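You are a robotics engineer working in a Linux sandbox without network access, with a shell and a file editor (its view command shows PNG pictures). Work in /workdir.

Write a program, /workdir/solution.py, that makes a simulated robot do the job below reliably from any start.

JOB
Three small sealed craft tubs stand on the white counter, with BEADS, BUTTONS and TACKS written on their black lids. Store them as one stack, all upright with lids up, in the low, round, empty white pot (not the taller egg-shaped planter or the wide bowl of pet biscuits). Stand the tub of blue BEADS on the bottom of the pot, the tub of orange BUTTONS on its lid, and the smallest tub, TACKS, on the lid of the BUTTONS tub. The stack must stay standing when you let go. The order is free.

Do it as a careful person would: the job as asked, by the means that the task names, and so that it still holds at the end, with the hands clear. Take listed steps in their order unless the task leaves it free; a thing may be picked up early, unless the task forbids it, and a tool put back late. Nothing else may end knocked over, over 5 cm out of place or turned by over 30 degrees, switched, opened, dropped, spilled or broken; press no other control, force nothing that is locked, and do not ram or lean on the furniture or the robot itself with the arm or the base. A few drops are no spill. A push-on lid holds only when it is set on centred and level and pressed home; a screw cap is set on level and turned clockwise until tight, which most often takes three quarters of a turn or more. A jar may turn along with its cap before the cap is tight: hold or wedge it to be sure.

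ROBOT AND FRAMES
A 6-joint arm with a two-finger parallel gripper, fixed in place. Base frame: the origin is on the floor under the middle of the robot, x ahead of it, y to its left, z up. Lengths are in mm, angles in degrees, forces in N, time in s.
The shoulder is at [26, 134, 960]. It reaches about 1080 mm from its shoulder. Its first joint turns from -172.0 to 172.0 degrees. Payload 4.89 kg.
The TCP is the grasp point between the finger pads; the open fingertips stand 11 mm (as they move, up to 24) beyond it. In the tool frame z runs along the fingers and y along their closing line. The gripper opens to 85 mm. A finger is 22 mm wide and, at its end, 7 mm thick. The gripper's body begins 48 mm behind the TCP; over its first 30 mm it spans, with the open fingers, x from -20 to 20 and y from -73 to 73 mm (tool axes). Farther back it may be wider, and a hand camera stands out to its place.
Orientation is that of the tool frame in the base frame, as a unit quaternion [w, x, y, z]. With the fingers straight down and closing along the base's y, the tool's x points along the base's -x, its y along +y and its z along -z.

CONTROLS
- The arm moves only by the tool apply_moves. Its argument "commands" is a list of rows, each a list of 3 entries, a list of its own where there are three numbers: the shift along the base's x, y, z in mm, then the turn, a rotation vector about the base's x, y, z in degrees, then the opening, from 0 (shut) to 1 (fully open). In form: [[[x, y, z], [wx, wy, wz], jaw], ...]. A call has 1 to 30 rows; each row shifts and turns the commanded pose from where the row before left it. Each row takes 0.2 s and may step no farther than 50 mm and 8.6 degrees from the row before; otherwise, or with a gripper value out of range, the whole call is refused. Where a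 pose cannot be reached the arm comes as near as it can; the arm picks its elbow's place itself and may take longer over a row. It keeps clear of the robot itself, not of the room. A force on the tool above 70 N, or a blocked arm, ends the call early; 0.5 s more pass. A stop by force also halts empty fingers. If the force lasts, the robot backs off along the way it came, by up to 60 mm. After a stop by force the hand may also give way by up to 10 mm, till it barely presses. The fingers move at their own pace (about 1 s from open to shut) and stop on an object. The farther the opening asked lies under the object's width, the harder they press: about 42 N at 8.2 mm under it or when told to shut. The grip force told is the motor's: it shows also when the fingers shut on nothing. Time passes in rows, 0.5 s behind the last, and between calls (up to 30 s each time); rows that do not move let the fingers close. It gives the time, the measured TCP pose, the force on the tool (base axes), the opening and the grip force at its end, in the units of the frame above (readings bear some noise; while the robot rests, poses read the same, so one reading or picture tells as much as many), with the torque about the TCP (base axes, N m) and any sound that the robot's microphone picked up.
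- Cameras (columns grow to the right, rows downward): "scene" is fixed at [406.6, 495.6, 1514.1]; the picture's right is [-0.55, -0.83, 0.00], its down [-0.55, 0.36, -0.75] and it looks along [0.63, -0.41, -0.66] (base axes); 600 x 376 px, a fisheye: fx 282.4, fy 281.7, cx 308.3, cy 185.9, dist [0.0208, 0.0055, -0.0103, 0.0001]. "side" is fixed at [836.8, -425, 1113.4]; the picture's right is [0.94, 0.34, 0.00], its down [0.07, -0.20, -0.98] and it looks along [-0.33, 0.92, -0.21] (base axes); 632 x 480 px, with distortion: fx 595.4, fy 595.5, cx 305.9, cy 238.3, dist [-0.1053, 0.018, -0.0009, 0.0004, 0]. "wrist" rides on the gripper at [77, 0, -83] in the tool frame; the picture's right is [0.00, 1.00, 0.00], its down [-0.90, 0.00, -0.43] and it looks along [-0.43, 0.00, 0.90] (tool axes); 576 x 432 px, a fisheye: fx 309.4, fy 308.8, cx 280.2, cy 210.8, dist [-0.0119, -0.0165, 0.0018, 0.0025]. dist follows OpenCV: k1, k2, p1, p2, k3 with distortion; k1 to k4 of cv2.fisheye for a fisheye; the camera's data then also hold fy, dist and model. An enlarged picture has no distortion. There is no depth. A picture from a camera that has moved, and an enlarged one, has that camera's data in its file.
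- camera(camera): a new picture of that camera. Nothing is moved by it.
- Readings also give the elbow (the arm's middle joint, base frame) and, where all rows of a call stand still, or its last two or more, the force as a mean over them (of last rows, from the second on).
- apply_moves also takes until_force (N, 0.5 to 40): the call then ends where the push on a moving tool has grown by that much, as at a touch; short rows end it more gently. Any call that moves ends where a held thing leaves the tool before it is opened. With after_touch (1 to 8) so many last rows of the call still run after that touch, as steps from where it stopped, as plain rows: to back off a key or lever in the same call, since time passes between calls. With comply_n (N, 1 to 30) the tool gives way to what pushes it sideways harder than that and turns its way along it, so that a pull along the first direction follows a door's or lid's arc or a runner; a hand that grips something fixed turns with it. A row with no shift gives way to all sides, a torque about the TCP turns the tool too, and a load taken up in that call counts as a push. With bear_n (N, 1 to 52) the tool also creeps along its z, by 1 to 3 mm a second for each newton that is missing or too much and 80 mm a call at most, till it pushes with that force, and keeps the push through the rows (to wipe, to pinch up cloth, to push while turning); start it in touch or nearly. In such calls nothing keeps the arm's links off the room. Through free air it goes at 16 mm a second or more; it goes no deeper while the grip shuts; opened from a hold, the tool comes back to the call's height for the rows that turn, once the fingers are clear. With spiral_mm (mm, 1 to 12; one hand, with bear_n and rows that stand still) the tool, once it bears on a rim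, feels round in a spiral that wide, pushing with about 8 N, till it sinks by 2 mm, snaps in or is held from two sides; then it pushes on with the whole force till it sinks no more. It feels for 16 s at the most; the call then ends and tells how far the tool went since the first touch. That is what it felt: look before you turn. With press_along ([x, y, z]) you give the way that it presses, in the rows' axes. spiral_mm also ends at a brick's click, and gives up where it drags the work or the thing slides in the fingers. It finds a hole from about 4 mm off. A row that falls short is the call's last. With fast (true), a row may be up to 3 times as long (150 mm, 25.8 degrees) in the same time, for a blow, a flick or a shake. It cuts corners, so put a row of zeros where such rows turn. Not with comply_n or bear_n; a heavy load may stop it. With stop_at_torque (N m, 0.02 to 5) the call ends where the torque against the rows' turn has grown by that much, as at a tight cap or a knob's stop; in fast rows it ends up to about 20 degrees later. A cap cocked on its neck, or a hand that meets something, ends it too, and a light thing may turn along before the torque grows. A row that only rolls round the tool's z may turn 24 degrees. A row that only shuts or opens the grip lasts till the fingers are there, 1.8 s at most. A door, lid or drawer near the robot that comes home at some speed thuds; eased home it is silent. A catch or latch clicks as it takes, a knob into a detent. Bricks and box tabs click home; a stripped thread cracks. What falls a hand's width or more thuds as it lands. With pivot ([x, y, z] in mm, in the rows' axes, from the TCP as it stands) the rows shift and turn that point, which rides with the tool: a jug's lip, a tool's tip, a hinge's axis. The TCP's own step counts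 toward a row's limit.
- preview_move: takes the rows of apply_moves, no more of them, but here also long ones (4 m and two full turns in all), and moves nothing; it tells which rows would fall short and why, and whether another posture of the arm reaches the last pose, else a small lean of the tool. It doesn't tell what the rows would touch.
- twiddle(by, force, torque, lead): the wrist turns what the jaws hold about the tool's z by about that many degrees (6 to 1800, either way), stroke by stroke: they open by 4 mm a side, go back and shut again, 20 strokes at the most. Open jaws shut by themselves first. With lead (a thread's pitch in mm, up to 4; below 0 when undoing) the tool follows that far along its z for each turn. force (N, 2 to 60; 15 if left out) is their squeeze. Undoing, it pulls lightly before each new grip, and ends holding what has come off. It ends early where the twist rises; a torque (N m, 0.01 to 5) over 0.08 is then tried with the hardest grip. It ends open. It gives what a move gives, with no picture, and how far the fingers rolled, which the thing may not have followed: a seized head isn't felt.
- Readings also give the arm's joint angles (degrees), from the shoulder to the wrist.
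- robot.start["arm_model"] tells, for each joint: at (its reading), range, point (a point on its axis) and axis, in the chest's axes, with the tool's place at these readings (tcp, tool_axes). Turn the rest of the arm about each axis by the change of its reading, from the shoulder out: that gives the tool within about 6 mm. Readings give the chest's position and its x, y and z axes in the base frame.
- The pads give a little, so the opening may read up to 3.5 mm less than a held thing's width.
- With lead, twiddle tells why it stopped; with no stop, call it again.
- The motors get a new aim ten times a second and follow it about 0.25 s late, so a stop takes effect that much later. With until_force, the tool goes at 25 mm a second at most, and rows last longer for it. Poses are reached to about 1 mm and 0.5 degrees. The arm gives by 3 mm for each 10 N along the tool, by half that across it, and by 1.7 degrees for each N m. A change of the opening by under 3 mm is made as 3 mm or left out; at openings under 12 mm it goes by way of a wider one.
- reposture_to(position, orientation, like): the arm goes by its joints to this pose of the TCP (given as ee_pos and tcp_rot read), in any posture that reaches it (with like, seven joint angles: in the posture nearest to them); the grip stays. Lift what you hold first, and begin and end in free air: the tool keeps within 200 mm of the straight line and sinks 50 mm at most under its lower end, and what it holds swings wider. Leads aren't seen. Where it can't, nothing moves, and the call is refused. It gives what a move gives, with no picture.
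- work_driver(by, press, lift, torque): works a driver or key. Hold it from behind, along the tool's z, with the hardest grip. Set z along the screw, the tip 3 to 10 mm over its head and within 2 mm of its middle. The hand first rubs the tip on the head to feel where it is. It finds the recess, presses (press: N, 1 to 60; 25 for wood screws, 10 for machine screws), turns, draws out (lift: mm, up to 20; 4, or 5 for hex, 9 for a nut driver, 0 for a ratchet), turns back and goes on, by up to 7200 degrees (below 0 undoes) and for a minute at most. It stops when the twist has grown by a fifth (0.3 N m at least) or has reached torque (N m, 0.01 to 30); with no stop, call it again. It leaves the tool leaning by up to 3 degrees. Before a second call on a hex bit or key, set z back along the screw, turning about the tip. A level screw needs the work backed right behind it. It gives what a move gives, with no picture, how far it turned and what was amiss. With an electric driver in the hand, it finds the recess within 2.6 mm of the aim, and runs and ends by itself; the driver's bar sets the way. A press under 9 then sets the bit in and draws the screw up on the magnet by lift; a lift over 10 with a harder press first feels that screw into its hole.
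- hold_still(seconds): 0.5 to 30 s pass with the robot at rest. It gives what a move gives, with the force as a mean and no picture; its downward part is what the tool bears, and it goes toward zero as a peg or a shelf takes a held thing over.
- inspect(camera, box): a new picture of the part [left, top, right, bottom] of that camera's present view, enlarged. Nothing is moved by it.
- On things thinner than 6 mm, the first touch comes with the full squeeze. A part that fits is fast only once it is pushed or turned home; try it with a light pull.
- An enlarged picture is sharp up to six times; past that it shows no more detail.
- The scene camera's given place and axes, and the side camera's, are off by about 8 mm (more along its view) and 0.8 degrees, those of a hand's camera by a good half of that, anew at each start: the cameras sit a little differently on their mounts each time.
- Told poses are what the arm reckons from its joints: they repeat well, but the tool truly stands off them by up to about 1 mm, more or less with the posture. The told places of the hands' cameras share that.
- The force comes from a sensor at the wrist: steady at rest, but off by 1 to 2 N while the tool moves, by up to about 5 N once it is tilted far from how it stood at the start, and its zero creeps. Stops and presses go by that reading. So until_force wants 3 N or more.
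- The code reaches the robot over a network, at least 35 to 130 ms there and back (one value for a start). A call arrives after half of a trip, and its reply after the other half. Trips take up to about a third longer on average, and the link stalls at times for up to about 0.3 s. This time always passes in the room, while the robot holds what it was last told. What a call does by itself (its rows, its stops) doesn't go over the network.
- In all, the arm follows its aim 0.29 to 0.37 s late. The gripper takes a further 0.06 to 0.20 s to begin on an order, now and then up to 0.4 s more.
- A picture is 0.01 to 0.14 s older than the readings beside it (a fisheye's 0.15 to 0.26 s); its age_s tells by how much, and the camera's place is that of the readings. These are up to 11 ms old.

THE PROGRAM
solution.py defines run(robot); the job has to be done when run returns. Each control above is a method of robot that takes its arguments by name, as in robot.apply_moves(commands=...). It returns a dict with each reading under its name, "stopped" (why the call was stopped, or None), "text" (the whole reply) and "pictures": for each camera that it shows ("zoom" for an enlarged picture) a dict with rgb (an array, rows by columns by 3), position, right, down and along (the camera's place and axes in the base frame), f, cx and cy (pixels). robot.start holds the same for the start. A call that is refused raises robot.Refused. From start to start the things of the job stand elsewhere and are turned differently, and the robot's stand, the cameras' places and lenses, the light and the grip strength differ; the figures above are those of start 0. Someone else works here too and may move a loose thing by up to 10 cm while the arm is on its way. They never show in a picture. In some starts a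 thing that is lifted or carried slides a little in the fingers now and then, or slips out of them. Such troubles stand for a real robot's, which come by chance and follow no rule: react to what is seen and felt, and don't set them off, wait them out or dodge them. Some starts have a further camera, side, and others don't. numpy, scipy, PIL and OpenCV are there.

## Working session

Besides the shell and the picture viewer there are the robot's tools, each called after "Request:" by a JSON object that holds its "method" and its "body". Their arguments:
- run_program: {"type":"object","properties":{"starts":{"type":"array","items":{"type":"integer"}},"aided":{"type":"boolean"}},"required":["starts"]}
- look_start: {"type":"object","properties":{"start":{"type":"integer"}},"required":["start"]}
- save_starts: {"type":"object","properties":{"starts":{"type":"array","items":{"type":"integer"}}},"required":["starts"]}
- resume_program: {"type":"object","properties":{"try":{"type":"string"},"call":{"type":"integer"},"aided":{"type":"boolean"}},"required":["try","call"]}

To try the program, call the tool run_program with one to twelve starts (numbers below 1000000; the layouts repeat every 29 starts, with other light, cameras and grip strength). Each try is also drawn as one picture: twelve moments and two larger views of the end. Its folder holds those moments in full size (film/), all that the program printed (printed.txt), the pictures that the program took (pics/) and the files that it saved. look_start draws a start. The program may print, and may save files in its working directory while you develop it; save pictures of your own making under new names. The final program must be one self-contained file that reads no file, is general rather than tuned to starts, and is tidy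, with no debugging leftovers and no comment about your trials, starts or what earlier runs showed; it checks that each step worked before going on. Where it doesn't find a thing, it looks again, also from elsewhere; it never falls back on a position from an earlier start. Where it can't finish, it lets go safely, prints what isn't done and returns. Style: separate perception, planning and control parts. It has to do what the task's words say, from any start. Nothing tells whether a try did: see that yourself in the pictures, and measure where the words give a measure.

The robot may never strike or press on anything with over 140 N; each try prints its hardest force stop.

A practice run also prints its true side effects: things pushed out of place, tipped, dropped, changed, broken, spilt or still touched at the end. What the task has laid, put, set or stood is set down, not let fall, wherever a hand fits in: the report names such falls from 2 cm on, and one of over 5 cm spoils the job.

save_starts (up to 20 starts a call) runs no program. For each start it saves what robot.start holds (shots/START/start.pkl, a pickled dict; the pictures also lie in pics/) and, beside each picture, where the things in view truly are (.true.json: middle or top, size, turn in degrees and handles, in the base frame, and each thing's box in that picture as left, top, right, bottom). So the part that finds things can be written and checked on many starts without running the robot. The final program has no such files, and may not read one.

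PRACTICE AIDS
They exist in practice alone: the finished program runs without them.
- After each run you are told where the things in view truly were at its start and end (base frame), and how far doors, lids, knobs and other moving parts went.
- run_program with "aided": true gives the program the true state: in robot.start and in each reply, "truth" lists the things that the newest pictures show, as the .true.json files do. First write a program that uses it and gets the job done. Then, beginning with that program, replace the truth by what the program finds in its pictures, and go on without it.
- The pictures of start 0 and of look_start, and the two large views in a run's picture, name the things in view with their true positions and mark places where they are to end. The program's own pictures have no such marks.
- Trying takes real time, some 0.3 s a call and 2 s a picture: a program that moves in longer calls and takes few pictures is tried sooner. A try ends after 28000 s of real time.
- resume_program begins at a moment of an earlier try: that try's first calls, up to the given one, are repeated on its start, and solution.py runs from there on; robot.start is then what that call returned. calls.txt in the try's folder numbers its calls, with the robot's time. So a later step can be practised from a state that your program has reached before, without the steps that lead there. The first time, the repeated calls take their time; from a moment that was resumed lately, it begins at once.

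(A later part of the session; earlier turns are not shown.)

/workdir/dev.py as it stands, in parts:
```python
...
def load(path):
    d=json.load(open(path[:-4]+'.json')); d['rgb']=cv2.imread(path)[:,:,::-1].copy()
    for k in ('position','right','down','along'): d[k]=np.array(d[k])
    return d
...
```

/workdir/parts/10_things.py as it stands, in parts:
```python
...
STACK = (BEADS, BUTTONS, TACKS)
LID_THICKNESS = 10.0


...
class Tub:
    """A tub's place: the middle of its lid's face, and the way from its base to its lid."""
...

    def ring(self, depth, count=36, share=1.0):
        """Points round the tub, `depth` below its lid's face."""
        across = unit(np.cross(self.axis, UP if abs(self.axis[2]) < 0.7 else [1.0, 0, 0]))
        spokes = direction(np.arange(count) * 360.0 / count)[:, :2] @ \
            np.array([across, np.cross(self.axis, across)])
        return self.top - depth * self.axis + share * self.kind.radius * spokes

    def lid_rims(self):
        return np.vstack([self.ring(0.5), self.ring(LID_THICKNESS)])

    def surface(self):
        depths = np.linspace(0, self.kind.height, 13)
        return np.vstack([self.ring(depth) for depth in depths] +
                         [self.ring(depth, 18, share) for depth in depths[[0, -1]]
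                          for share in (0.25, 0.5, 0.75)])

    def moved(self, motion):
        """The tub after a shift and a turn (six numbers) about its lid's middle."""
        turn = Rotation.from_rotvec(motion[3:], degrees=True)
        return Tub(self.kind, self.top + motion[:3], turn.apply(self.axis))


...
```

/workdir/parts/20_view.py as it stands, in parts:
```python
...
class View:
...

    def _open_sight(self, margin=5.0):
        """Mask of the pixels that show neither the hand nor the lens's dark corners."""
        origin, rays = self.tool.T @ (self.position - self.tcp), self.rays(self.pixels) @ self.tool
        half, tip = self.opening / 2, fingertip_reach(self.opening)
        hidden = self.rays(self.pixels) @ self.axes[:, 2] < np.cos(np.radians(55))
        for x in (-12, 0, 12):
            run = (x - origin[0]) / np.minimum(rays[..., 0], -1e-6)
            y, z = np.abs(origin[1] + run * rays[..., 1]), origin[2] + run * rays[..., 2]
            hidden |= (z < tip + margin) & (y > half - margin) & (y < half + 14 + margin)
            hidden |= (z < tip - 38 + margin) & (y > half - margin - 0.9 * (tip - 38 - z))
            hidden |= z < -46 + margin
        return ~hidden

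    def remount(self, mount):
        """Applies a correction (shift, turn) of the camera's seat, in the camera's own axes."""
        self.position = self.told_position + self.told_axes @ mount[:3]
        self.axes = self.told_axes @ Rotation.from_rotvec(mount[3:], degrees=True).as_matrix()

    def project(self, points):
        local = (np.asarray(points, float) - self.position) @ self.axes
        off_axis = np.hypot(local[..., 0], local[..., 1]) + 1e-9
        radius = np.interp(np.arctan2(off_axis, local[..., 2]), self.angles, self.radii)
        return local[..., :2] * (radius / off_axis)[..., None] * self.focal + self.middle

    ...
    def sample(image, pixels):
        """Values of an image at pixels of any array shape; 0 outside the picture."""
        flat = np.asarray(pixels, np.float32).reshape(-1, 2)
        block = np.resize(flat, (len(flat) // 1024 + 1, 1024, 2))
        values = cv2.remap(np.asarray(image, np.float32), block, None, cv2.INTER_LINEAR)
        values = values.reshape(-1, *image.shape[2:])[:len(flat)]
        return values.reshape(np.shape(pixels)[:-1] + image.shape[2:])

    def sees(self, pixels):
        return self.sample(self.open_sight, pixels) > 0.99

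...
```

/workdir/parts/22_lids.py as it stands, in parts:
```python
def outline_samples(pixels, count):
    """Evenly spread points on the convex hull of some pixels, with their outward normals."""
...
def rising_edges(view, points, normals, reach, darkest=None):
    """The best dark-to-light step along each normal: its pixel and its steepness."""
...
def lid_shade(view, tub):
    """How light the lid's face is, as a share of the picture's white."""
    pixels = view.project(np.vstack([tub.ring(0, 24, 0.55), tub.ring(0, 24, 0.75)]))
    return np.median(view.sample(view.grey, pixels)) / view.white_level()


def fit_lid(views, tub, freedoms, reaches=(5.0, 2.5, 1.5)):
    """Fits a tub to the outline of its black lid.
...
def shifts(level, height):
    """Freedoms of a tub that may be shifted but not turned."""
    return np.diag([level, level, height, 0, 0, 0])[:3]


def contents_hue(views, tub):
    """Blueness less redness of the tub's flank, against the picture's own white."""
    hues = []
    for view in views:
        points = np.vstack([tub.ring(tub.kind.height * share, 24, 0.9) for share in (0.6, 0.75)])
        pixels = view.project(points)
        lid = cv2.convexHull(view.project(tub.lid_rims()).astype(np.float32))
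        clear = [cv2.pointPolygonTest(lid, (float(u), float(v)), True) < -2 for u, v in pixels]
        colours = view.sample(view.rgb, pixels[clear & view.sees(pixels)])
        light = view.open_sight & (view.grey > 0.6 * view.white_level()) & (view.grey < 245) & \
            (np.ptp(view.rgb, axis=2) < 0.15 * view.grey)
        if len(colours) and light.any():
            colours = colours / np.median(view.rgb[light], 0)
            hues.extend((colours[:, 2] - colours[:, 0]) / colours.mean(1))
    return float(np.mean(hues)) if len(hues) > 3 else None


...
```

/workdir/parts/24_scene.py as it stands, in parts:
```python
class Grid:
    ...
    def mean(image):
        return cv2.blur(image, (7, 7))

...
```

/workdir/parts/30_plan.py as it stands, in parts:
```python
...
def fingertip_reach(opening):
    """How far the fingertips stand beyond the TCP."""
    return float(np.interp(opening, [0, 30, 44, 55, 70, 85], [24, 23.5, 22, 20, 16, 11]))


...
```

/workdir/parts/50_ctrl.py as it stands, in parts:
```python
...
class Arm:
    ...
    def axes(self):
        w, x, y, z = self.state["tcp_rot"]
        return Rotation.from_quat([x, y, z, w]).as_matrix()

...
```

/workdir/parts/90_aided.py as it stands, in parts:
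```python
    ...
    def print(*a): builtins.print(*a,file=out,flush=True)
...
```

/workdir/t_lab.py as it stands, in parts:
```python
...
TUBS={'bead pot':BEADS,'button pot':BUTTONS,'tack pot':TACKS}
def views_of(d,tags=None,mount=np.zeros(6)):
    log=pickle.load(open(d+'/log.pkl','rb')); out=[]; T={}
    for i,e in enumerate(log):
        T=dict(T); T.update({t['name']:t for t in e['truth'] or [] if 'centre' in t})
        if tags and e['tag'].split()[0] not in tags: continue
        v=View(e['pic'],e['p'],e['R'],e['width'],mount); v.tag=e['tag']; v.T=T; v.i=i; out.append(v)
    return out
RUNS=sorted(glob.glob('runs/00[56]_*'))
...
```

```bash
cd /workdir && cat parts/90_aided.py t_lab.py t5.py ml.py ev.py
```

```text
import pickle
POT=[(42,0),(77,22),(86,46),(81,82),(72.5,92),(69,92),(76,80)]
PLANTER=[(45,0),(75,25),(82,73),(65,135),(48,150)]
ROLL=[(78,0),(78,8),(62,8),(62,288),(12,288),(12,360)]
SZ={'bead pot':(29,60),'button pot':(29,50),'tack pot':(23,40)}
def run(robot):
    out=open('detail.txt','w')
    import builtins
    def print(*a): builtins.print(*a,file=out,flush=True)
    np.set_printoptions(suppress=True)
    arm=Arm(robot); K=arm.kinematics; log=[]; T={}
    def note(r):
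        for t in r.get('truth',[]):
            if 'centre' in t:
                if t['name']=='glazed pot' and t['name'] in T and np.linalg.norm(np.array(t['centre'])-T[t['name']]['centre'])>3: print('POT MOVED',arm.state['clock'],t['centre'],T[t['name']]['centre'])
                T[t['name']]=t
            elif t['name']=='glazed pot' and 'top' in t: T['glazed pot']=dict(centre=[*t['top'][:2],816]) if 'glazed pot' not in T else T['glazed pot']
    note(robot.start)
    def look(tag):
        r=arm.picture(); note(r)
        log.append(dict(tag=tag,pic=r['pictures']['wrist'],p=arm.position,R=arm.axes,width=arm.opening,truth=r['truth'],clock=arm.state['clock']))
    def c(n): return np.array(T[n]['centre'])
    def anchor(p):
        ref={'round planter':((689,478),-45),'key fob':((757,85),-65),'bag of glass beads':((884,14),-25)}
        for k,(q,y) in ref.items():
            if k in T:
                R=Rotation.from_euler('z',T[k]['yaw']-y,degrees=True)
                return np.r_[(R.apply(np.r_[np.array(p)-q,0])+c(k))[:2],770]
    def space(skip):
        P=[lathe(np.r_[c('glazed pot')[:2],770],POT),lathe(anchor((689,478)),PLANTER),lathe(anchor((1089,226)),ROLL)]
        a,b=anchor((884+54,14-25)),anchor((884-54,14+25))
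        P+=[lathe(p,[(30,0),(30,40),(4,100)]) for p in np.linspace(a,b,8)]
        for n,(r,h) in SZ.items():
            if n not in skip: P.append(lathe(c(n)-[0,0,h/2],[(r,0),(r,h),(0,h)]))
        return Space(K,np.vstack(P),770)
    def say(tag,n):
        t=T[n]; print(f"{arm.state['clock']:6.1f} {tag:10s} w={arm.opening} gf={arm.state['gripper_force']} F={arm.state['ft_force']} pose={np.round(arm.pose,1)} tub={t['centre']} yaw={t['yaw']} tilt={t['tilt']} inhand={np.round(arm.axes.T@(c(n)-arm.position),1)}",arm.state['stopped'] or '', arm.state.get('sound',''))
    def go(S,goal,load=None,op=85):
        way=plan_route(S,arm.pose,goal,op,load)
        if way is None: raise Trouble('no route')
        s=arm.follow(way)
        if s: print('STOPPED',s)
    def sv(az,r,t,dh=0): return np.r_[K.base[:2]+r*direction(az)[:2],1200,az+dh,t]
    arm.follow([shifted(arm.pose,[0,0,1200-arm.pose[2]])])
    for az in (np.clip(K.azimuth(arm.position),-25,25),):
        arm.follow([sv(az,560,15)]); look('first')
    if 'bead pot' not in T or 'glazed pot' not in T: arm.follow([sv(15,560,15)]); look('first')
    mid=np.mean([K.azimuth(c(n)) for n in ['bead pot','button pot','tack pot','glazed pot'] if n in T])
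    for d in (-27,-9,9,27): arm.follow([sv(mid+d,540,10)]); look('survey')
    for d in (18,6,-6,-18): arm.follow([sv(mid+d,740,0)]); look('survey')
    try:
      below=None
      for n,(r,h) in SZ.items():
        for attempt in range(6):
            S=space([n]); top=c(n)+[0,0,h/2]
            if T[n]['tilt']>10:
                for dh in (0,60,-60):
                    go(space([]),K.drawn_in(np.r_[c(n)[:2],1000,K.azimuth(c(n))+dh,0])); look('fallen '+n); say('fallen',n)
                raise Trouble('fallen')
            az=K.azimuth(top); dz=2 if n=='bead pot' else -6
            cand=np.array([[*top[:2],top[2]+dz,az+dh,t] for dh in range(-150,151,10) for t in range(-48,49,3)])
            cand=cand[K.reachable(cand)]
            gap=np.minimum(S.clearance(cand,80),S.clearance(K.drawn_in(cand+[0,0,50,0,0]),85))
            sc=np.minimum(gap,25)-.3*np.abs(cand[:,4])-.02*np.abs(cand[:,3]-az)
            g=cand[sc.argmax()]; print(n,'grasp',np.round(g,1),'gap',gap[sc.argmax()])
            hov=K.drawn_in(shifted(g,[0,0,100]))
            go(space([]),hov); look('hover '+n); say('hover',n)
            if np.linalg.norm(c(n)+[0,0,h/2]-top)>2: print('MOVED'); continue
            arm.follow([K.drawn_in(shifted(g,[0,0,40]))]); look('near '+n); say('near',n)
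            if np.linalg.norm(c(n)+[0,0,h/2]-top)>2: print('MOVED'); continue
            s=arm.follow([g],step=10,until_force=8); look('around '+n); say('around',n)
            arm.set_opening(0); look('gripped '+n); say('gripped',n)
            arm.follow(raised(K,arm.pose,g[2]+30),step=15); look('lifted '+n); say('lifted',n)
            if arm.opening<30: print('LOST'); arm.set_opening(85); look('lost'); say('lost',n); continue
            load=np.c_[(arm.axes.T@(np.array([[0,0,0],[0,0,-10],[0,0,10]])+c(n)-arm.position).T).T,[r+5]*3]
            def target():
                base=np.r_[c('glazed pot')[:2],775] if below is None else c(below)+[0,0,SZ[below][1]/2]
                t=0 if (n=='bead pot' and abs(g[4])>10) else g[4]
                return np.r_[base+[0,0,h+dz],K.azimuth(base),t]
            S=space([n]); p=target()
            if p[4]!=g[4]:
                print('needs regrasp')
                cand=np.array([[*(top+d*direction(az+a))[:2],g[2],az,0] for d in (60,90,120,150,200) for a in range(90,271,15)])
                cand=cand[K.reachable(cand+[0,0,30,0,0])]
                b=np.c_[[[0,0,30],[0,0,45]],[40,40]]
                ok=[min(np.linalg.norm(q[:2]-anchor(f)[:2]) for f in [(757,85),(700,140),(600,240),(800,40),(850,-10)])>100 for q in cand]; cand=cand[ok]
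                gap=S.clearance(cand,85,b); q=cand[(np.minimum(gap,30)-.03*np.linalg.norm(cand[:,:2]-top[:2],axis=1)).argmax()]; q[3:]=g[3:]
                go(S,shifted(q,[0,0,25]),load,55); look('parked '+n); say('parked',n)
                arm.follow([shifted(q,[0,0,-5])],step=1.5,until_force=3); arm.set_opening(85); arm.follow([shifted(arm.pose,[0,0,50])]); look('left '+n); say('left',n); continue
            v=shifted(p,70*direction(p[3])); v[2]=max(p[2]+50,862+h+35)
            go(S,K.drawn_in(v),load,55); look('aim '+n); say('aim',n)
            if arm.opening<30: print('LOST'); arm.set_opening(85); look('lost'); say('lost',n); continue
            p=target(); S=space([n]); v=shifted(p,[0,0,0]); v[2]=max(p[2]+25,862+h+15)
            arm.follow([v],step=20); look('above '+n); say('above',n)
            if arm.opening<30: print('LOST'); arm.set_opening(85); look('lost'); say('lost',n); continue
            if p[4]!=g[4]: raise Trouble('regrasp')
            arm.follow([shifted(p,[0,0,15])],step=10,until_force=4); look('low '+n); say('low',n)
            arm.follow([shifted(p,[0,0,-5])],step=1,until_force=3); say('touch',n); arm.rest(); say('rest',n)
            arm.set_opening(arm.opening+9); look('open '+n); say('open',n)
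            arm.follow([shifted(arm.pose,[0,0,40])],step=10); arm.set_opening(85)
            arm.follow([shifted(arm.pose,[0,0,60])]); look('placed '+n); say('placed',n)
            below=n; break
    except Trouble as e: print('TROUBLE',e)
    pickle.dump(log,open('log.pkl','wb'))
import sys,glob,pickle,time,numpy as np,cv2
exec(''.join(open(f).read() for f in sorted(glob.glob('parts/[0-4]*.py'))))
np.set_printoptions(precision=1,suppress=True,linewidth=170)
TUBS={'bead pot':BEADS,'button pot':BUTTONS,'tack pot':TACKS}
def views_of(d,tags=None,mount=np.zeros(6)):
    log=pickle.load(open(d+'/log.pkl','rb')); out=[]; T={}
    for i,e in enumerate(log):
        T=dict(T); T.update({t['name']:t for t in e['truth'] or [] if 'centre' in t})
        if tags and e['tag'].split()[0] not in tags: continue
        v=View(e['pic'],e['p'],e['R'],e['width'],mount); v.tag=e['tag']; v.T=T; v.i=i; out.append(v)
    return out
RUNS=sorted(glob.glob('runs/00[56]_*'))
if __name__=='__main__':
  for d in RUNS:
    V=views_of(d,['first','survey','hover','near','aim','placed']); T=[v for v in V if v.tag=='survey'][-1].T
    hit=miss=fp=0; ms=[]
    for v in V:
        L=find_labels(v); TT=T if v.tag in('first','survey') else v.T; used=set()
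        for n,k in TUBS.items():
            if n not in TT: continue
            p=np.array(TT[n]['centre'])+[0,0,k.height/2]; uv=v.project(p)
            dd=[np.linalg.norm(l[0]-uv) for l in L]; tol=14*309/np.linalg.norm(p-v.position)+3
            if dd and min(dd)<tol: hit+=1; used.add(int(np.argmin(dd)))
            elif v.sees(uv) and v.tag in('first','survey'): miss+=1; ms.append((v.i,n[:3],int(np.linalg.norm(p-v.position))))
            elif v.sees(uv) and n in v.tag and 'aim' not in v.tag: ms.append((v.i,v.tag))
        fp+=len(L)-len(used)
    print(d,hit,miss,fp,ms)
from t_lab import *
import collections
R=collections.defaultdict(list); M={}
for d in RUNS:
    V=views_of(d); S=[v for v in V if v.tag in('first','survey')]
    # truth-anchored mount
    obs=[]
    for v in V:
        w=v.tag.split()
        if w[0] in('survey','hover','near','around','placed'):
            T=S[-1].T if w[0]=='survey' else v.T
            for n,k in TUBS.items():
                if n in T and (w[0]=='survey' or n in v.tag):
                    p=np.array(T[n]['centre'])+[0,0,k.height/2]; uv=v.project(p)
                    for l,_ in find_labels(v):
                        if np.linalg.norm(l-uv)<14*309/np.linalg.norm(p-v.position)+3: obs.append((v,p,l))
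    def f(m):
        for v,_,_ in obs: v.remount(m)
        return np.ravel([(v.project(p)-l)*np.linalg.norm(p-v.position)/309 for v,p,l in obs])
    r=least_squares(f,np.zeros(6),loss='soft_l1',f_scale=.7); m=r.x; M[d]=m
    print(d,m[:3],np.round(m[3:],2).tolist(),np.round(np.median(np.abs(r.fun)),2))
    for v in V:
        v.remount(m); w=v.tag.split()
        if w[0] in('hover','near','around','survey'):
            T=S[-1].T if w[0]=='survey' else v.T
            for n,k in TUBS.items():
                if n in T and (w[0]=='survey' or n in v.tag):
                    t=Tub(k,np.array(T[n]['centre'])+[0,0,k.height/2]); sc=309/np.linalg.norm(t.top-v.position)
                    pts,nr=outline_samples(v.project(t.lid_rims()),64); seen=v.sees(pts+3*nr)
                    if not seen.all(): continue
                    black=np.percentile(v.sample(v.grey,pts-3*sc*nr),40)
                    e,s=rising_edges(v,pts,nr,max(2,3*sc),1.35*black+10); res=((e-pts)*nr).sum(1)/sc
                    far=unit(v.project(t.top)-v.project(t.top-[0,0,10])); c=nr@far
                    for nm,mk in (('far',c>.7),('side',abs(c)<.4),('near',c<-.7)):
                        if (mk&(s>2)).sum()>3: R[w[0],n[:3],nm].append(np.median(res[mk&(s>2)]))
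pickle.dump(M,open('mounts.pkl','wb'))
for t in('survey','hover','near','around'):
    print(t,' | '.join(n+' '+' '.join(f'{np.mean(R[t,n,s]):.2f}±{np.std(R[t,n,s]):.2f}' for s in('far','side','near')) for n in('bea','but','tac')))
import sys,pickle,cv2,numpy as np
# ml.py rundir ncols scale idx...
log=pickle.load(open(sys.argv[1]+'/log.pkl','rb')); n=int(sys.argv[2]); sc=float(sys.argv[3])
idx=[int(a) for a in sys.argv[4:]] or range(len(log))
ims=[]
for i in idx:
    im=cv2.resize(log[i]['pic']['rgb'][:,:,::-1].copy(),None,fx=sc,fy=sc,interpolation=cv2.INTER_AREA); cv2.putText(im,f"{i} {log[i]['tag']}",(5,20),0,.6,(0,0,255),2); ims.append(im)
while len(ims)%n: ims.append(np.zeros_like(ims[0]))
cv2.imwrite('pics/m.png',np.vstack([np.hstack(ims[i:i+n]) for i in range(0,len(ims),n)]))
import sys,re,numpy as np
for d in sys.argv[1:]:
    print('==',d); ref=None; prev=None
    for l in open(d+'/detail.txt'):
        m=re.match(r'\s*([\d.]+) (\w+)\s+w=([\d.]+) gf=([\d.]+).*pose=\[(.*?)\] tub=\[(.*?)\] yaw=(\S+) tilt=(\S+) inhand=\[(.*?)\](.*)',l)
        if not m:
            if 'grasp [' in l:
                v=l.split('[')[1].replace(']','').split()
                if abs(float(v[4]))>10 or float(v[6])<20: print('  ',l.strip()[:75])
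            else: print('  ',l.strip())
            continue
        t,tag,w,gf=m.group(1,2,3,4); ih=np.array(m.group(9).split(),float); tub=m.group(6)
        if tag=='gripped': ref=ih; tl=0; 
        elif tag in('lifted','aim','above','low','parked') and (np.abs(ih-ref).max()>2 or abs(float(m.group(8))-tl)>2):
            print('   slide',t,tag,w,gf,np.round(ih-ref,1),'tilt',m.group(8),tub,m.group(10)); ref=ih; tl=float(m.group(8))
        elif tag in('lost','fallen'): print('  ',t,tag,tub,'tilt',m.group(8),'pose',m.group(5))
        if tag=='hover': prev=np.array(eval(tub))
        if tag in('near','around') and np.linalg.norm(np.array(eval(tub))-prev)>2: print('   moved at',tag,np.array(eval(tub))-prev); prev=np.array(eval(tub))
```

```bash
cd /workdir && python ml.py runs/006_start3 4 0.7 0 1 2 3 4 5 6 7 8 9 10 11 12 13 14 15 && cat runs/006_start3/detail.txt | head -30 | cut -c1-220; python -c "
import pickle
s=pickle.load(open('shots/0/start.pkl','rb')); print(s.keys()); print(s['pictures']['wrist'].keys())"
```

```text
bead pot grasp [827.  344.  832.   24.2   0. ] gap 26.853109770489098
  38.6 hover      w=85.2 gf=0.1 F=[0.2, 0.6, 0.6] pose=[827.8 344.2 932.5  23.8   0.1] tub=[827.0, 344.0, 800.0] yaw=18.0 tilt=0 inhand=[  1.    0.7 132.5]  
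  41.1 near       w=85.2 gf=0.0 F=[0.4, 0.8, 0.3] pose=[826.6 344.3 871.7  24.3   0.1] tub=[827.0, 344.0, 800.0] yaw=18.0 tilt=0 inhand=[-0.2 -0.1 71.7]  
  44.5 around     w=85.2 gf=0.0 F=[0.1, 0.5, 0.6] pose=[826.5 343.5 832.4  24.2   0.2] tub=[827.0, 344.0, 800.0] yaw=18.0 tilt=0 inhand=[-0.6  0.1 32.4]  
  48.6 gripped    w=56.8 gf=25.2 F=[0.0, 0.8, 3.4] pose=[826.4 343.4 832.6  24.2   0.2] tub=[827.0, 344.0, 800.0] yaw=19.0 tilt=0 inhand=[-0.7  0.1 32.6]  
  51.0 lifted     w=56.8 gf=25.6 F=[-0.2, 1.1, -1.8] pose=[827.1 344.  861.1  24.2   0.1] tub=[828.0, 344.0, 829.0] yaw=19.0 tilt=0 inhand=[-0.8 -0.2 32.1]  
  55.9 aim        w=56.8 gf=25.5 F=[-0.2, 0.4, -0.5] pose=[599.9 453.9 957.3  39.8   0.1] tub=[600.0, 455.0, 925.0] yaw=34.0 tilt=0 inhand=[-0.7  0.7 32.3]  
  58.7 above      w=55.5 gf=22.9 F=[0.2, 0.2, -0.8] pose=[546.  409.6 937.3  40.2  -0.1] tub=[546.0, 410.0, 904.0] yaw=39.0 tilt=0 inhand=[-0.3  0.4 33.3]  
  64.0 low        w=55.5 gf=23.2 F=[0.6, 1.1, -0.7] pose=[545.6 409.2 851.5  40.3   0.2] tub=[546.0, 409.0, 819.0] yaw=39.0 tilt=0 inhand=[-0.1 -0.5 32.5]  
  68.0 touch      w=55.5 gf=23.5 F=[0.0, 0.1, -0.1] pose=[546.  408.2 838.2  39.9  -0.1] tub=[546.0, 409.0, 819.0] yaw=39.0 tilt=0 inhand=[-0.6  0.6 19.2] stopped in row 17: the force on the tool changed by as much as wa
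  69.0 rest       w=55.5 gf=23.2 F=[0.4, 0.3, -0.1] pose=[546.  408.2 838.2  39.9  -0.1] tub=[546.0, 409.0, 819.0] yaw=39.0 tilt=0 inhand=[-0.6  0.6 19.2]  
  72.1 open       w=64.8 gf=0.0 F=[0.1, 0.0, 0.2] pose=[546.  408.1 838.2  39.9  -0.1] tub=[546.0, 408.0, 805.0] yaw=39.0 tilt=0 inhand=[-0.  -0.  33.2]  
  78.7 placed     w=85.2 gf=0.2 F=[-0.2, 0.5, 0.0] pose=[545.9 408.3 937.8  39.9  -0.1] tub=[546.0, 408.0, 805.0] yaw=39.0 tilt=0 inhand=[ -0.2  -0.1 132.8]  
button pot grasp [786.  246.  814.   18.7   0. ] gap 54.24533518116519
  83.4 hover      w=85.2 gf=0.0 F=[0.1, 1.7, 0.4] pose=[785.7 245.8 913.7  18.8  -0.1] tub=[786.0, 246.0, 795.0] yaw=92.0 tilt=0 inhand=[ -0.5  -0.6 118.7]  
  85.8 near       w=85.2 gf=0.1 F=[0.5, 0.4, -0.3] pose=[786.  247.1 854.5  18.6   0.1] tub=[786.0, 246.0, 795.0] yaw=92.0 tilt=0 inhand=[ 0.4 -0.9 59.5]  
  89.2 around     w=85.2 gf=0.0 F=[0.5, 0.7, 1.0] pose=[786.1 246.  814.   18.6   0.1] tub=[786.0, 246.0, 795.0] yaw=92.0 tilt=0 inhand=[ 0.1  0.1 19. ]  
  93.5 gripped    w=55.2 gf=25.0 F=[1.0, 0.7, 0.9] pose=[786.2 246.  814.1  18.6   0.1] tub=[786.0, 246.0, 795.0] yaw=91.0 tilt=0 inhand=[ 0.2  0.1 19.1]  
  95.9 lifted     w=0.0 gf=21.3 F=[0.5, 0.5, -0.3] pose=[786.  245.8 844.2  18.6  -0.3] tub=[795.0, 252.0, 795.0] yaw=94.0 tilt=0 inhand=[-10.8   2.7  49.2]  
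LOST
 100.0 lost       w=85.2 gf=0.0 F=[0.1, 0.5, -0.3] pose=[786.  245.8 844.2  18.6  -0.3] tub=[795.0, 252.0, 795.0] yaw=94.0 tilt=0 inhand=[-10.8   2.7  49.2]  
button pot grasp [795.  252.  814.   18.9   0. ] gap 56.89477378161372
 103.3 hover      w=85.2 gf=0.0 F=[0.3, 0.7, 0.0] pose=[794.6 251.5 913.8  19.2   0.2] tub=[795.0, 252.0, 795.0] yaw=94.0 tilt=0 inhand=[ -0.2   0.9 118.8]  
 105.7 near       w=85.2 gf=0.1 F=[0.3, 0.6, 0.3] pose=[795.3 252.3 854.   18.9   0.3] tub=[795.0, 252.0, 795.0] yaw=94.0 tilt=0 inhand=[ 0.7 -0.4 59. ]  
 109.2 around     w=85.2 gf=0.1 F=[0.2, 0.6, 0.3] pose=[794.7 252.2 814.2  18.9  -0.4] tub=[795.0, 252.0, 795.0] yaw=94.0 tilt=0 inhand=[-0.3 -0.2 19.2]  
 113.3 gripped    w=56.0 gf=25.3 F=[0.0, 0.5, 0.4] pose=[794.7 252.2 814.3  18.9  -0.4] tub=[795.0, 253.0, 795.0] yaw=94.0 tilt=0 inhand=[-0.7  0.7 19.3]  
 115.7 lifted     w=56.0 gf=25.8 F=[0.2, 1.7, -1.0] pose=[794.7 252.1 843.9  18.9  -0.3] tub=[796.0, 253.0, 825.0] yaw=94.0 tilt=0 inhand=[-1.6  0.3 18.9]  
 120.7 aim        w=55.2 gf=24.0 F=[0.7, 1.1, -0.6] pose=[600.3 452.9 946.8  40.    0.2] tub=[601.0, 453.0, 925.0] yaw=112.0 tilt=1 inhand=[-0.5 -0.3 21.8]  
 123.5 above      w=55.2 gf=24.3 F=[0.7, 1.2, -0.7] pose=[545.7 407.6 927.   40.   -0.2] tub=[546.0, 408.0, 905.0] yaw=112.0 tilt=0 inhand=[-0.6  0.1 22. ]  
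 126.7 low        w=55.2 gf=24.0 F=[-0.2, 0.5, -0.7] pose=[546.  408.5 893.9  40.    0.2] tub=[547.0, 409.0, 872.0] yaw=112.0 tilt=1 inhand=[-1.  -0.2 21.9]  
dict_keys(['stopped', 'text', 'clock', 'ee_pos', 'tcp_rot', 'ft_force', 'ft_torque', 'width', 'gripper_force', 'joint angles', 'elbow', 'chest position', 'chest axes', 'pictures', 'arm_model'])
dict_keys(['position', 'right', 'down', 'along', 'f', 'cx', 'cy', 'fy', 'dist', 'model', 'age_s', 'rgb'])
```

View /workdir/pics/m.png

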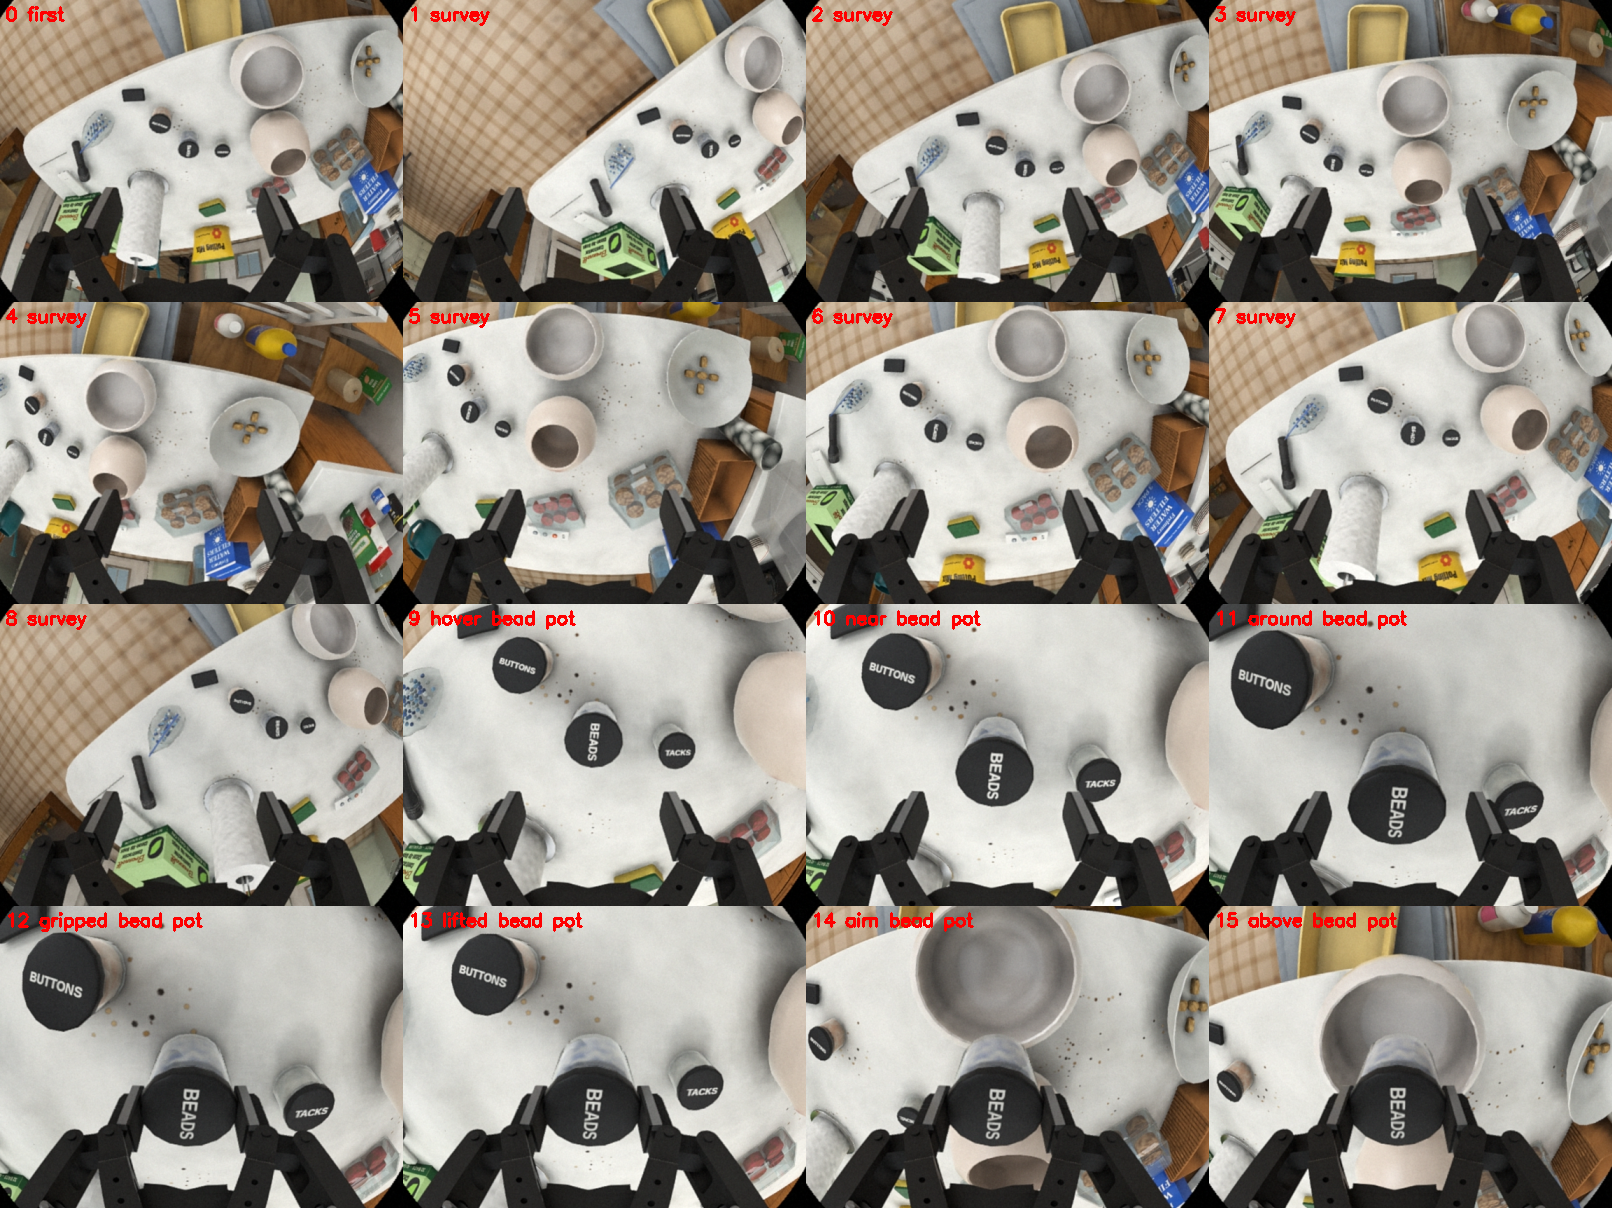

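```bash
cd /workdir && cat > t6.py <<'EOF'
from t_lab import *
M=pickle.load(open('mounts.pkl','rb')); D=[]
for d in RUNS:
    V=views_of(d,mount=M[d]); S=[v for v in V if v.tag=='survey']
    for v in V:
        w=v.tag.split()
        if w[0] in('hover','near','around','survey','placed','gripped','lifted','above'):
            T=S[-1].T if w[0]=='survey' else v.T
            for n,k in TUBS.items():
                if n in T and (w[0]=='survey' or n in v.tag):
                    t=Tub(k,np.array(T[n]['centre'])+[0,0,k.height/2]); sc=309/np.linalg.norm(t.top-v.position)
                    pts,nr=outline_samples(v.project(t.lid_rims()),64); seen=v.sees(pts+3*nr)
                    if seen.sum()<20: continue
                    black=np.percentile(v.sample(v.grey,pts-3*sc*nr)[seen],40)
                    e,s=rising_edges(v,pts,nr,max(2,3*sc),1.35*black+10); g=seen&(s>2)
                    D.append((w[0],v,t,nr[g],(e*nr).sum(1)[g],sc))
def res(p,D):
    out=[]
    for _,v,t,nr,off,sc in D:
        r=t.kind.radius; rims=np.vstack([t.ring(p[0],36,1-p[1]/r),t.ring(p[2],36,1-p[3]/r)])
        out.append(((v.project(rims)@nr.T).max(0)-p[4]-off)/max(sc,1))
    return np.concatenate(out)
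r=least_squares(res,[1,.5,9,1,.3],args=(D,),loss='cauchy',f_scale=.6); print(np.round(r.x,2).tolist())
for tag in('survey','hover','near','around','placed','gripped','lifted','above'):
    x=res(r.x,[d for d in D if d[0]==tag]); print(tag,np.round(np.median(x),2),np.round(np.median(abs(x)),2))
EOF
python t6.py
```

```text
[0.65, 0.65, 8.91, 1.17, 0.14]
survey 0.0 0.25
hover -0.05 0.33
near -0.03 0.32
around -0.01 0.35
placed -0.14 0.4
gripped 0.09 0.4
lifted 0.02 0.41
above 0.09 0.38
```

```bash
cd /workdir && python - <<'EOF'
s=open('parts/10_things.py').read()
s=s.replace('''    def ring(self, depth, count=36, share=1.0):
        """Points round the tub, `depth` below its lid's face."""''','''    def ring(self, depth, inset=0.0, count=36):
        """Points round the tub, `depth` below its lid's face and `inset` inside its rim."""''')
s=s.replace("return self.top - depth * self.axis + share * self.kind.radius * spokes","return self.top - depth * self.axis + (self.kind.radius - inset) * spokes")
s=s.replace("return np.vstack([self.ring(0.5), self.ring(LID_THICKNESS)])","return np.vstack([self.ring(0.7, 0.7), self.ring(9.0, 1.3)])")
s=s.replace('''[self.ring(depth, 18, share) for depth in depths[[0, -1]]
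                          for share in (0.25, 0.5, 0.75)])''','''[self.ring(depth, inset, 18) for depth in depths[[0, -1]]
                          for inset in (7, 14, 21)])''')
s=s.replace("LID_THICKNESS = 10.0\n","")
open('parts/10_things.py','w').write(s)
s=open('parts/22_lids.py').read()
s=s.replace("[tub.ring(0, 24, 0.55), tub.ring(0, 24, 0.75)]","[tub.ring(0, 6), tub.ring(0, 11)]")
s=s.replace("tub.ring(tub.kind.height * share, 24, 0.9)","tub.ring(tub.kind.height * share, 3)")
open('parts/22_lids.py','w').write(s)
EOF
cat > t7.py <<'EOF'
from t_lab import *
import collections
M=pickle.load(open('mounts.pkl','rb')); R=collections.defaultdict(list); rng=np.random.default_rng(0)
for d in RUNS:
    for v in views_of(d,mount=M[d]):
        w=v.tag.split()
        for n,k in TUBS.items():
            if n in v.tag and w[0] in('hover','near','around','placed','gripped','lifted','aim','above'):
                t=Tub(k,np.array(v.T[n]['centre'])+[0,0,k.height/2])
                if w[0] in('gripped','lifted','aim','above'):
                    if v.opening<30: continue
                    x,y,z=v.tool.T
                    fr=np.array([np.r_[3*x,0,0,0],np.r_[2*y,0,0,0],np.r_[0,0,5,0,0,0],np.r_[0,0,0,2*y]])
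                    f,s=fit_lid([v],t.moved(np.r_[rng.normal(0,1.5,2),rng.uniform(0,7),0,0,0]),fr,(8,4,2,1.5))
                    R['held'].append(np.r_[v.tool.T@(f.top-t.top),np.degrees(f.axis@x),s])
                    if np.abs(f.top-t.top).max()>2.5: print(d,v.i,v.tag,R['held'][-1])
                else:
                    f,s=fit_lid([v],t.moved(np.r_[rng.normal(0,1.5,3),0,0,0]),shifts(5,5))
                    R[w[0]].append(np.r_[v.tool.T@(f.top-t.top),0,s])
for k,x in R.items(): x=np.array(x); print(k,len(x),'mean',x.mean(0),'sd',x.std(0),'max',np.abs(x).max(0),'minsupport',np.round(np.sort(x[:,4])[:4],2).tolist())
EOF
python t7.py
```

```text
runs/005_start0 34 aim tack pot [ 0.1  0.9 -4.7 -0.   0. ]
runs/005_start0 35 above tack pot [-3.1 -0.4 -2.6 -0.   0. ]
runs/005_start1 33 lifted tack pot [-2.1  1.5 -4.1 -8.9  0. ]
runs/005_start2 17 aim bead pot [ -5.    0.6  -0.5 -12.5   1. ]
runs/005_start2 18 above bead pot [ -5.2   0.3   0.3 -12.7   1. ]
runs/006_start14 44 above tack pot [ -9.8  -0.   15.7 -24.9   0.6]
runs/006_start18 15 gripped bead pot [  4.7   0.9 -11.1 -23.9   0.8]
runs/006_start18 16 lifted bead pot [ -1.5  -0.3   5.6 -29.5   0.5]
runs/006_start18 48 gripped tack pot [-2.9 -0.8 -6.3 -0.1  0. ]
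runs/006_start18 49 lifted tack pot [ 2.1 -1.3 -4.1 -0.4  1. ]
runs/006_start18 50 aim tack pot [ 2.6  0.3 -1.8  0.5  0. ]
runs/006_start18 51 above tack pot [-2.  -0.1 -4.7 -0.1  0. ]
runs/006_start19 46 gripped tack pot [-3.   1.7 -5.9 -6.1  0. ]
runs/006_start19 53 lifted tack pot [ 0.4 -0.4 -6.8 -5.7  0. ]
runs/006_start19 55 above tack pot [-0.4 -1.5 -4.6 -6.   0. ]
runs/006_start21 32 gripped tack pot [-3.8  0.9  9.9 -6.1  0.7]
runs/006_start21 34 aim tack pot [ 2.5 -1.2 -5.5  5.8  0. ]
runs/006_start21 35 above tack pot [-0.7 -3.  -1.9  6.2  0. ]
runs/006_start22 16 lifted bead pot [-3.  -0.3  0.5  6.9  0.7]
runs/006_start22 17 aim bead pot [-5.6  0.2  2.4  5.3  0.8]
runs/006_start22 18 above bead pot [-4.8  0.2  1.8  4.7  0.8]
runs/006_start22 35 gripped tack pot [ 1.7 -1.7 -6.2 -0.2  0. ]
runs/006_start22 36 lifted tack pot [ 2.  -0.6 -4.5  0.2  1. ]
runs/006_start22 38 above tack pot [ 0.2  0.  -6.4  0.3  0. ]
runs/006_start3 38 gripped tack pot [-0.8 -0.4 -5.3  0.1  0. ]
runs/006_start3 39 lifted tack pot [-1.   0.6 -2.7  0.1  0. ]
runs/006_start3 40 aim tack pot [-0.4  1.  -4.5 -0.1  0. ]
runs/006_start3 41 above tack pot [ 0.7  0.3 -3.  -0.   0. ]
runs/006_start5 35 above tack pot [ -8.3  -1.2  13.9 -12.1   0.7]
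runs/006_start8 25 lifted button pot [ 1.4  0.1 -2.7 -1.6  1. ]
runs/006_start8 35 lifted tack pot [-1.6 -0.4 -5.4  0.1  0. ]
runs/006_start8 36 aim tack pot [-0.7 -1.7 -6.1  0.3  0. ]
runs/006_start8 37 above tack pot [-1.9 -0.9 -6.5 -0.   0. ]
hover 52 mean [ 0.2  0.  -0.5  0.   1. ] sd [0.6 0.6 0.7 0.  0. ] max [1.8 2.  2.  0.  1. ] minsupport [0.98, 0.98, 0.98, 1.0]
near 52 mean [ 0.1  0.  -0.3  0.   1. ] sd [0.7 0.6 0.7 0.  0.1] max [1.9 2.1 2.4 0.  1. ] minsupport [0.0, 0.92, 0.94, 0.95]
around 46 mean [-0.3  0.1 -0.2  0.   0.9] sd [0.6 0.6 0.5 0.  0.1] max [1.6 2.2 1.1 0.  1. ] minsupport [0.58, 0.73, 0.75, 0.81]
held 163 mean [-0.2  0.  -1.2 -3.7  0.8] sd [1.7 0.7 2.7 6.5 0.3] max [ 9.8  3.  15.7 29.5  1. ] minsupport [0.0, 0.0, 0.0, 0.0]
placed 36 mean [ 0.2 -0.1 -1.1  0.   1. ] sd [0.6 0.5 0.6 0.  0. ] max [1.6 1.1 2.1 0.  1. ] minsupport [0.94, 0.95, 0.95, 0.95]
```

```bash
cd /workdir && cat > t8.py <<'EOF'
from t_lab import *
M=pickle.load(open('mounts.pkl','rb')); ims=[]
for d,i in [('006_start3',39),('006_start14',44),('006_start18',15),('006_start5',35),('006_start21',32),('006_start22',17),('006_start8',37),('006_start11',20)]:
    d='runs/'+d; v=views_of(d,mount=M[d])[i]
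    n=[n for n in TUBS if n in v.tag][0]; k=TUBS[n]; t=Tub(k,np.array(v.T[n]['centre'])+[0,0,k.height/2])
    im=v.rgb.copy(); im=255*(im/255)**.6; im[~v.open_sight]*=[1,.6,.6]; im=cv2.resize(im[170:400,160:400].astype(np.uint8),None,fx=1.7,fy=1.7)
    for p in outline_samples(v.project(t.lid_rims()),64)[0]: cv2.circle(im,tuple(((p-[160,170]+.5)*1.7).astype(int).tolist()),1,(0,255,0),-1)
    ims.append(im[:,:,::-1])
cv2.imwrite('pics/m.png',np.vstack([np.hstack(ims[:4]),np.hstack(ims[4:])]))
EOF
python t8.py
```

```text
(no output)
```

View /workdir/pics/m.png

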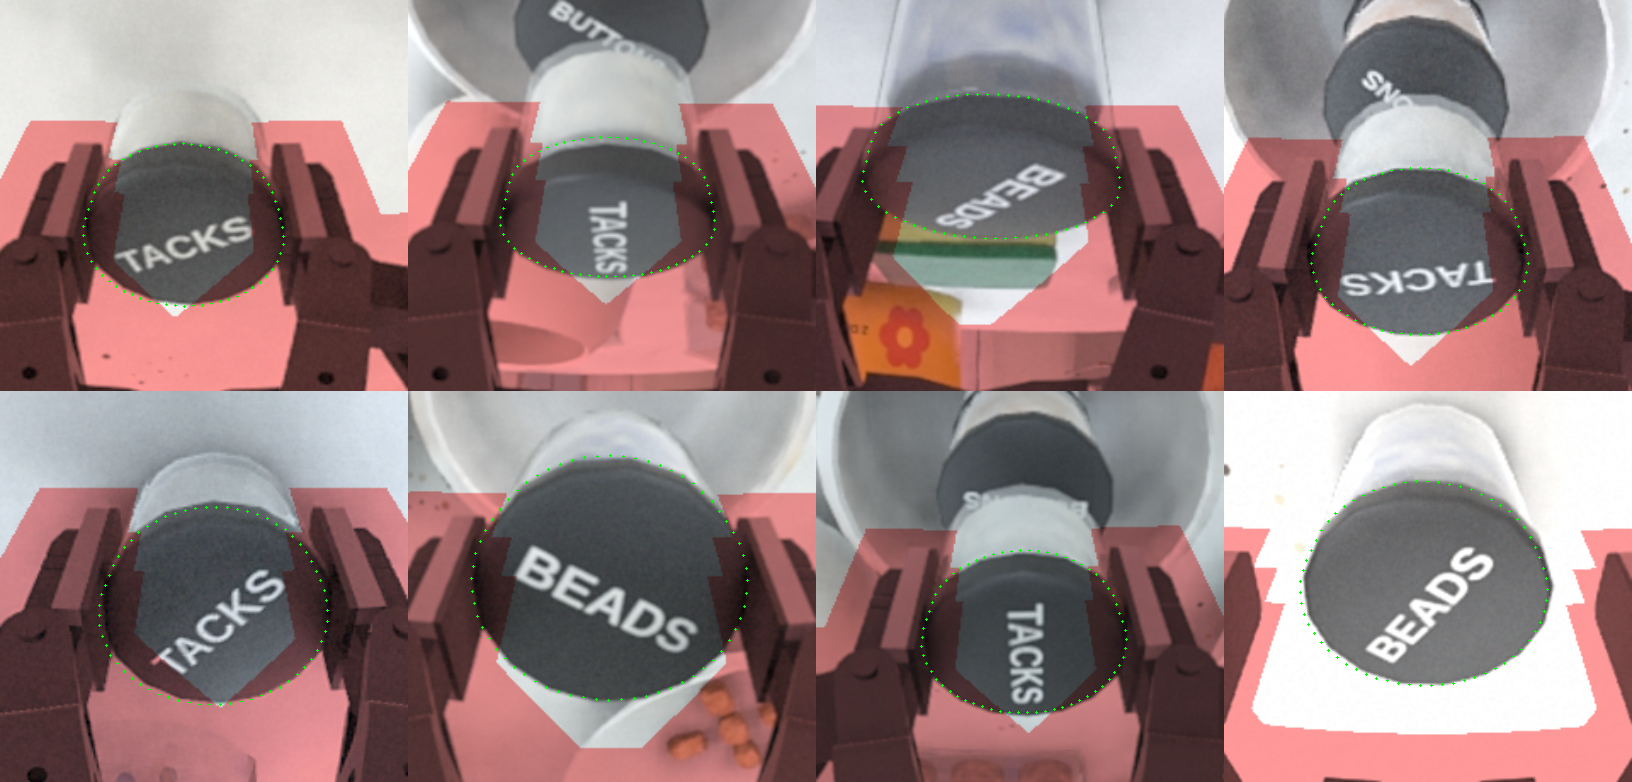

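```bash
cd /workdir && python - <<'EOF'
s=open('parts/20_view.py').read()
old=s[s.index("    def _open_sight"):s.index("    def remount")]
new='''    def _open_sight(self):
        """Mask of the pixels that show neither the hand nor the lens's dark corners."""
        rays = self.rays(self.pixels)
        hidden = rays @ self.axes[:, 2] < np.cos(np.radians(55))
        origin, rays = self.tool.T @ (self.position - self.tcp), rays @ self.tool
        half, tip = self.opening / 2, fingertip_reach(self.opening)
        for x in (-11, 0, 11):
            run = (x - origin[0]) / np.minimum(rays[..., 0], -1e-6)
            y, z = np.abs(origin[1] + run * rays[..., 1]), origin[2] + run * rays[..., 2]
            hidden |= (z < tip + 5) & (y > half - 3) & (y < half + 19)
            hidden |= (z < tip - 33) & (y > np.interp(z, [-72, tip - 42], [11, half]))
            hidden |= z < -43
        return ~hidden

'''
s=s.replace(old,new)
open('parts/20_view.py','w').write(s)
EOF
cat > t8.py <<'EOF'
from t_lab import *
M=pickle.load(open('mounts.pkl','rb')); ims=[]
for d,i in [('006_start3',39),('006_start14',44),('006_start18',15),('006_start3',17),('006_start21',32),('006_start11',20)]:
    d='runs/'+d; v=views_of(d,mount=M[d])[i]
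    im=v.rgb.copy(); im=255*(im/255)**.6; im[~v.open_sight]*=[1,.6,.6]; im=im[150:].astype(np.uint8)
    ims.append(im[:,:,::-1])
cv2.imwrite('pics/m.png',np.vstack([np.hstack(ims[:3]),np.hstack(ims[3:])]))
EOF
python t8.py
```

```text
(no output)
```

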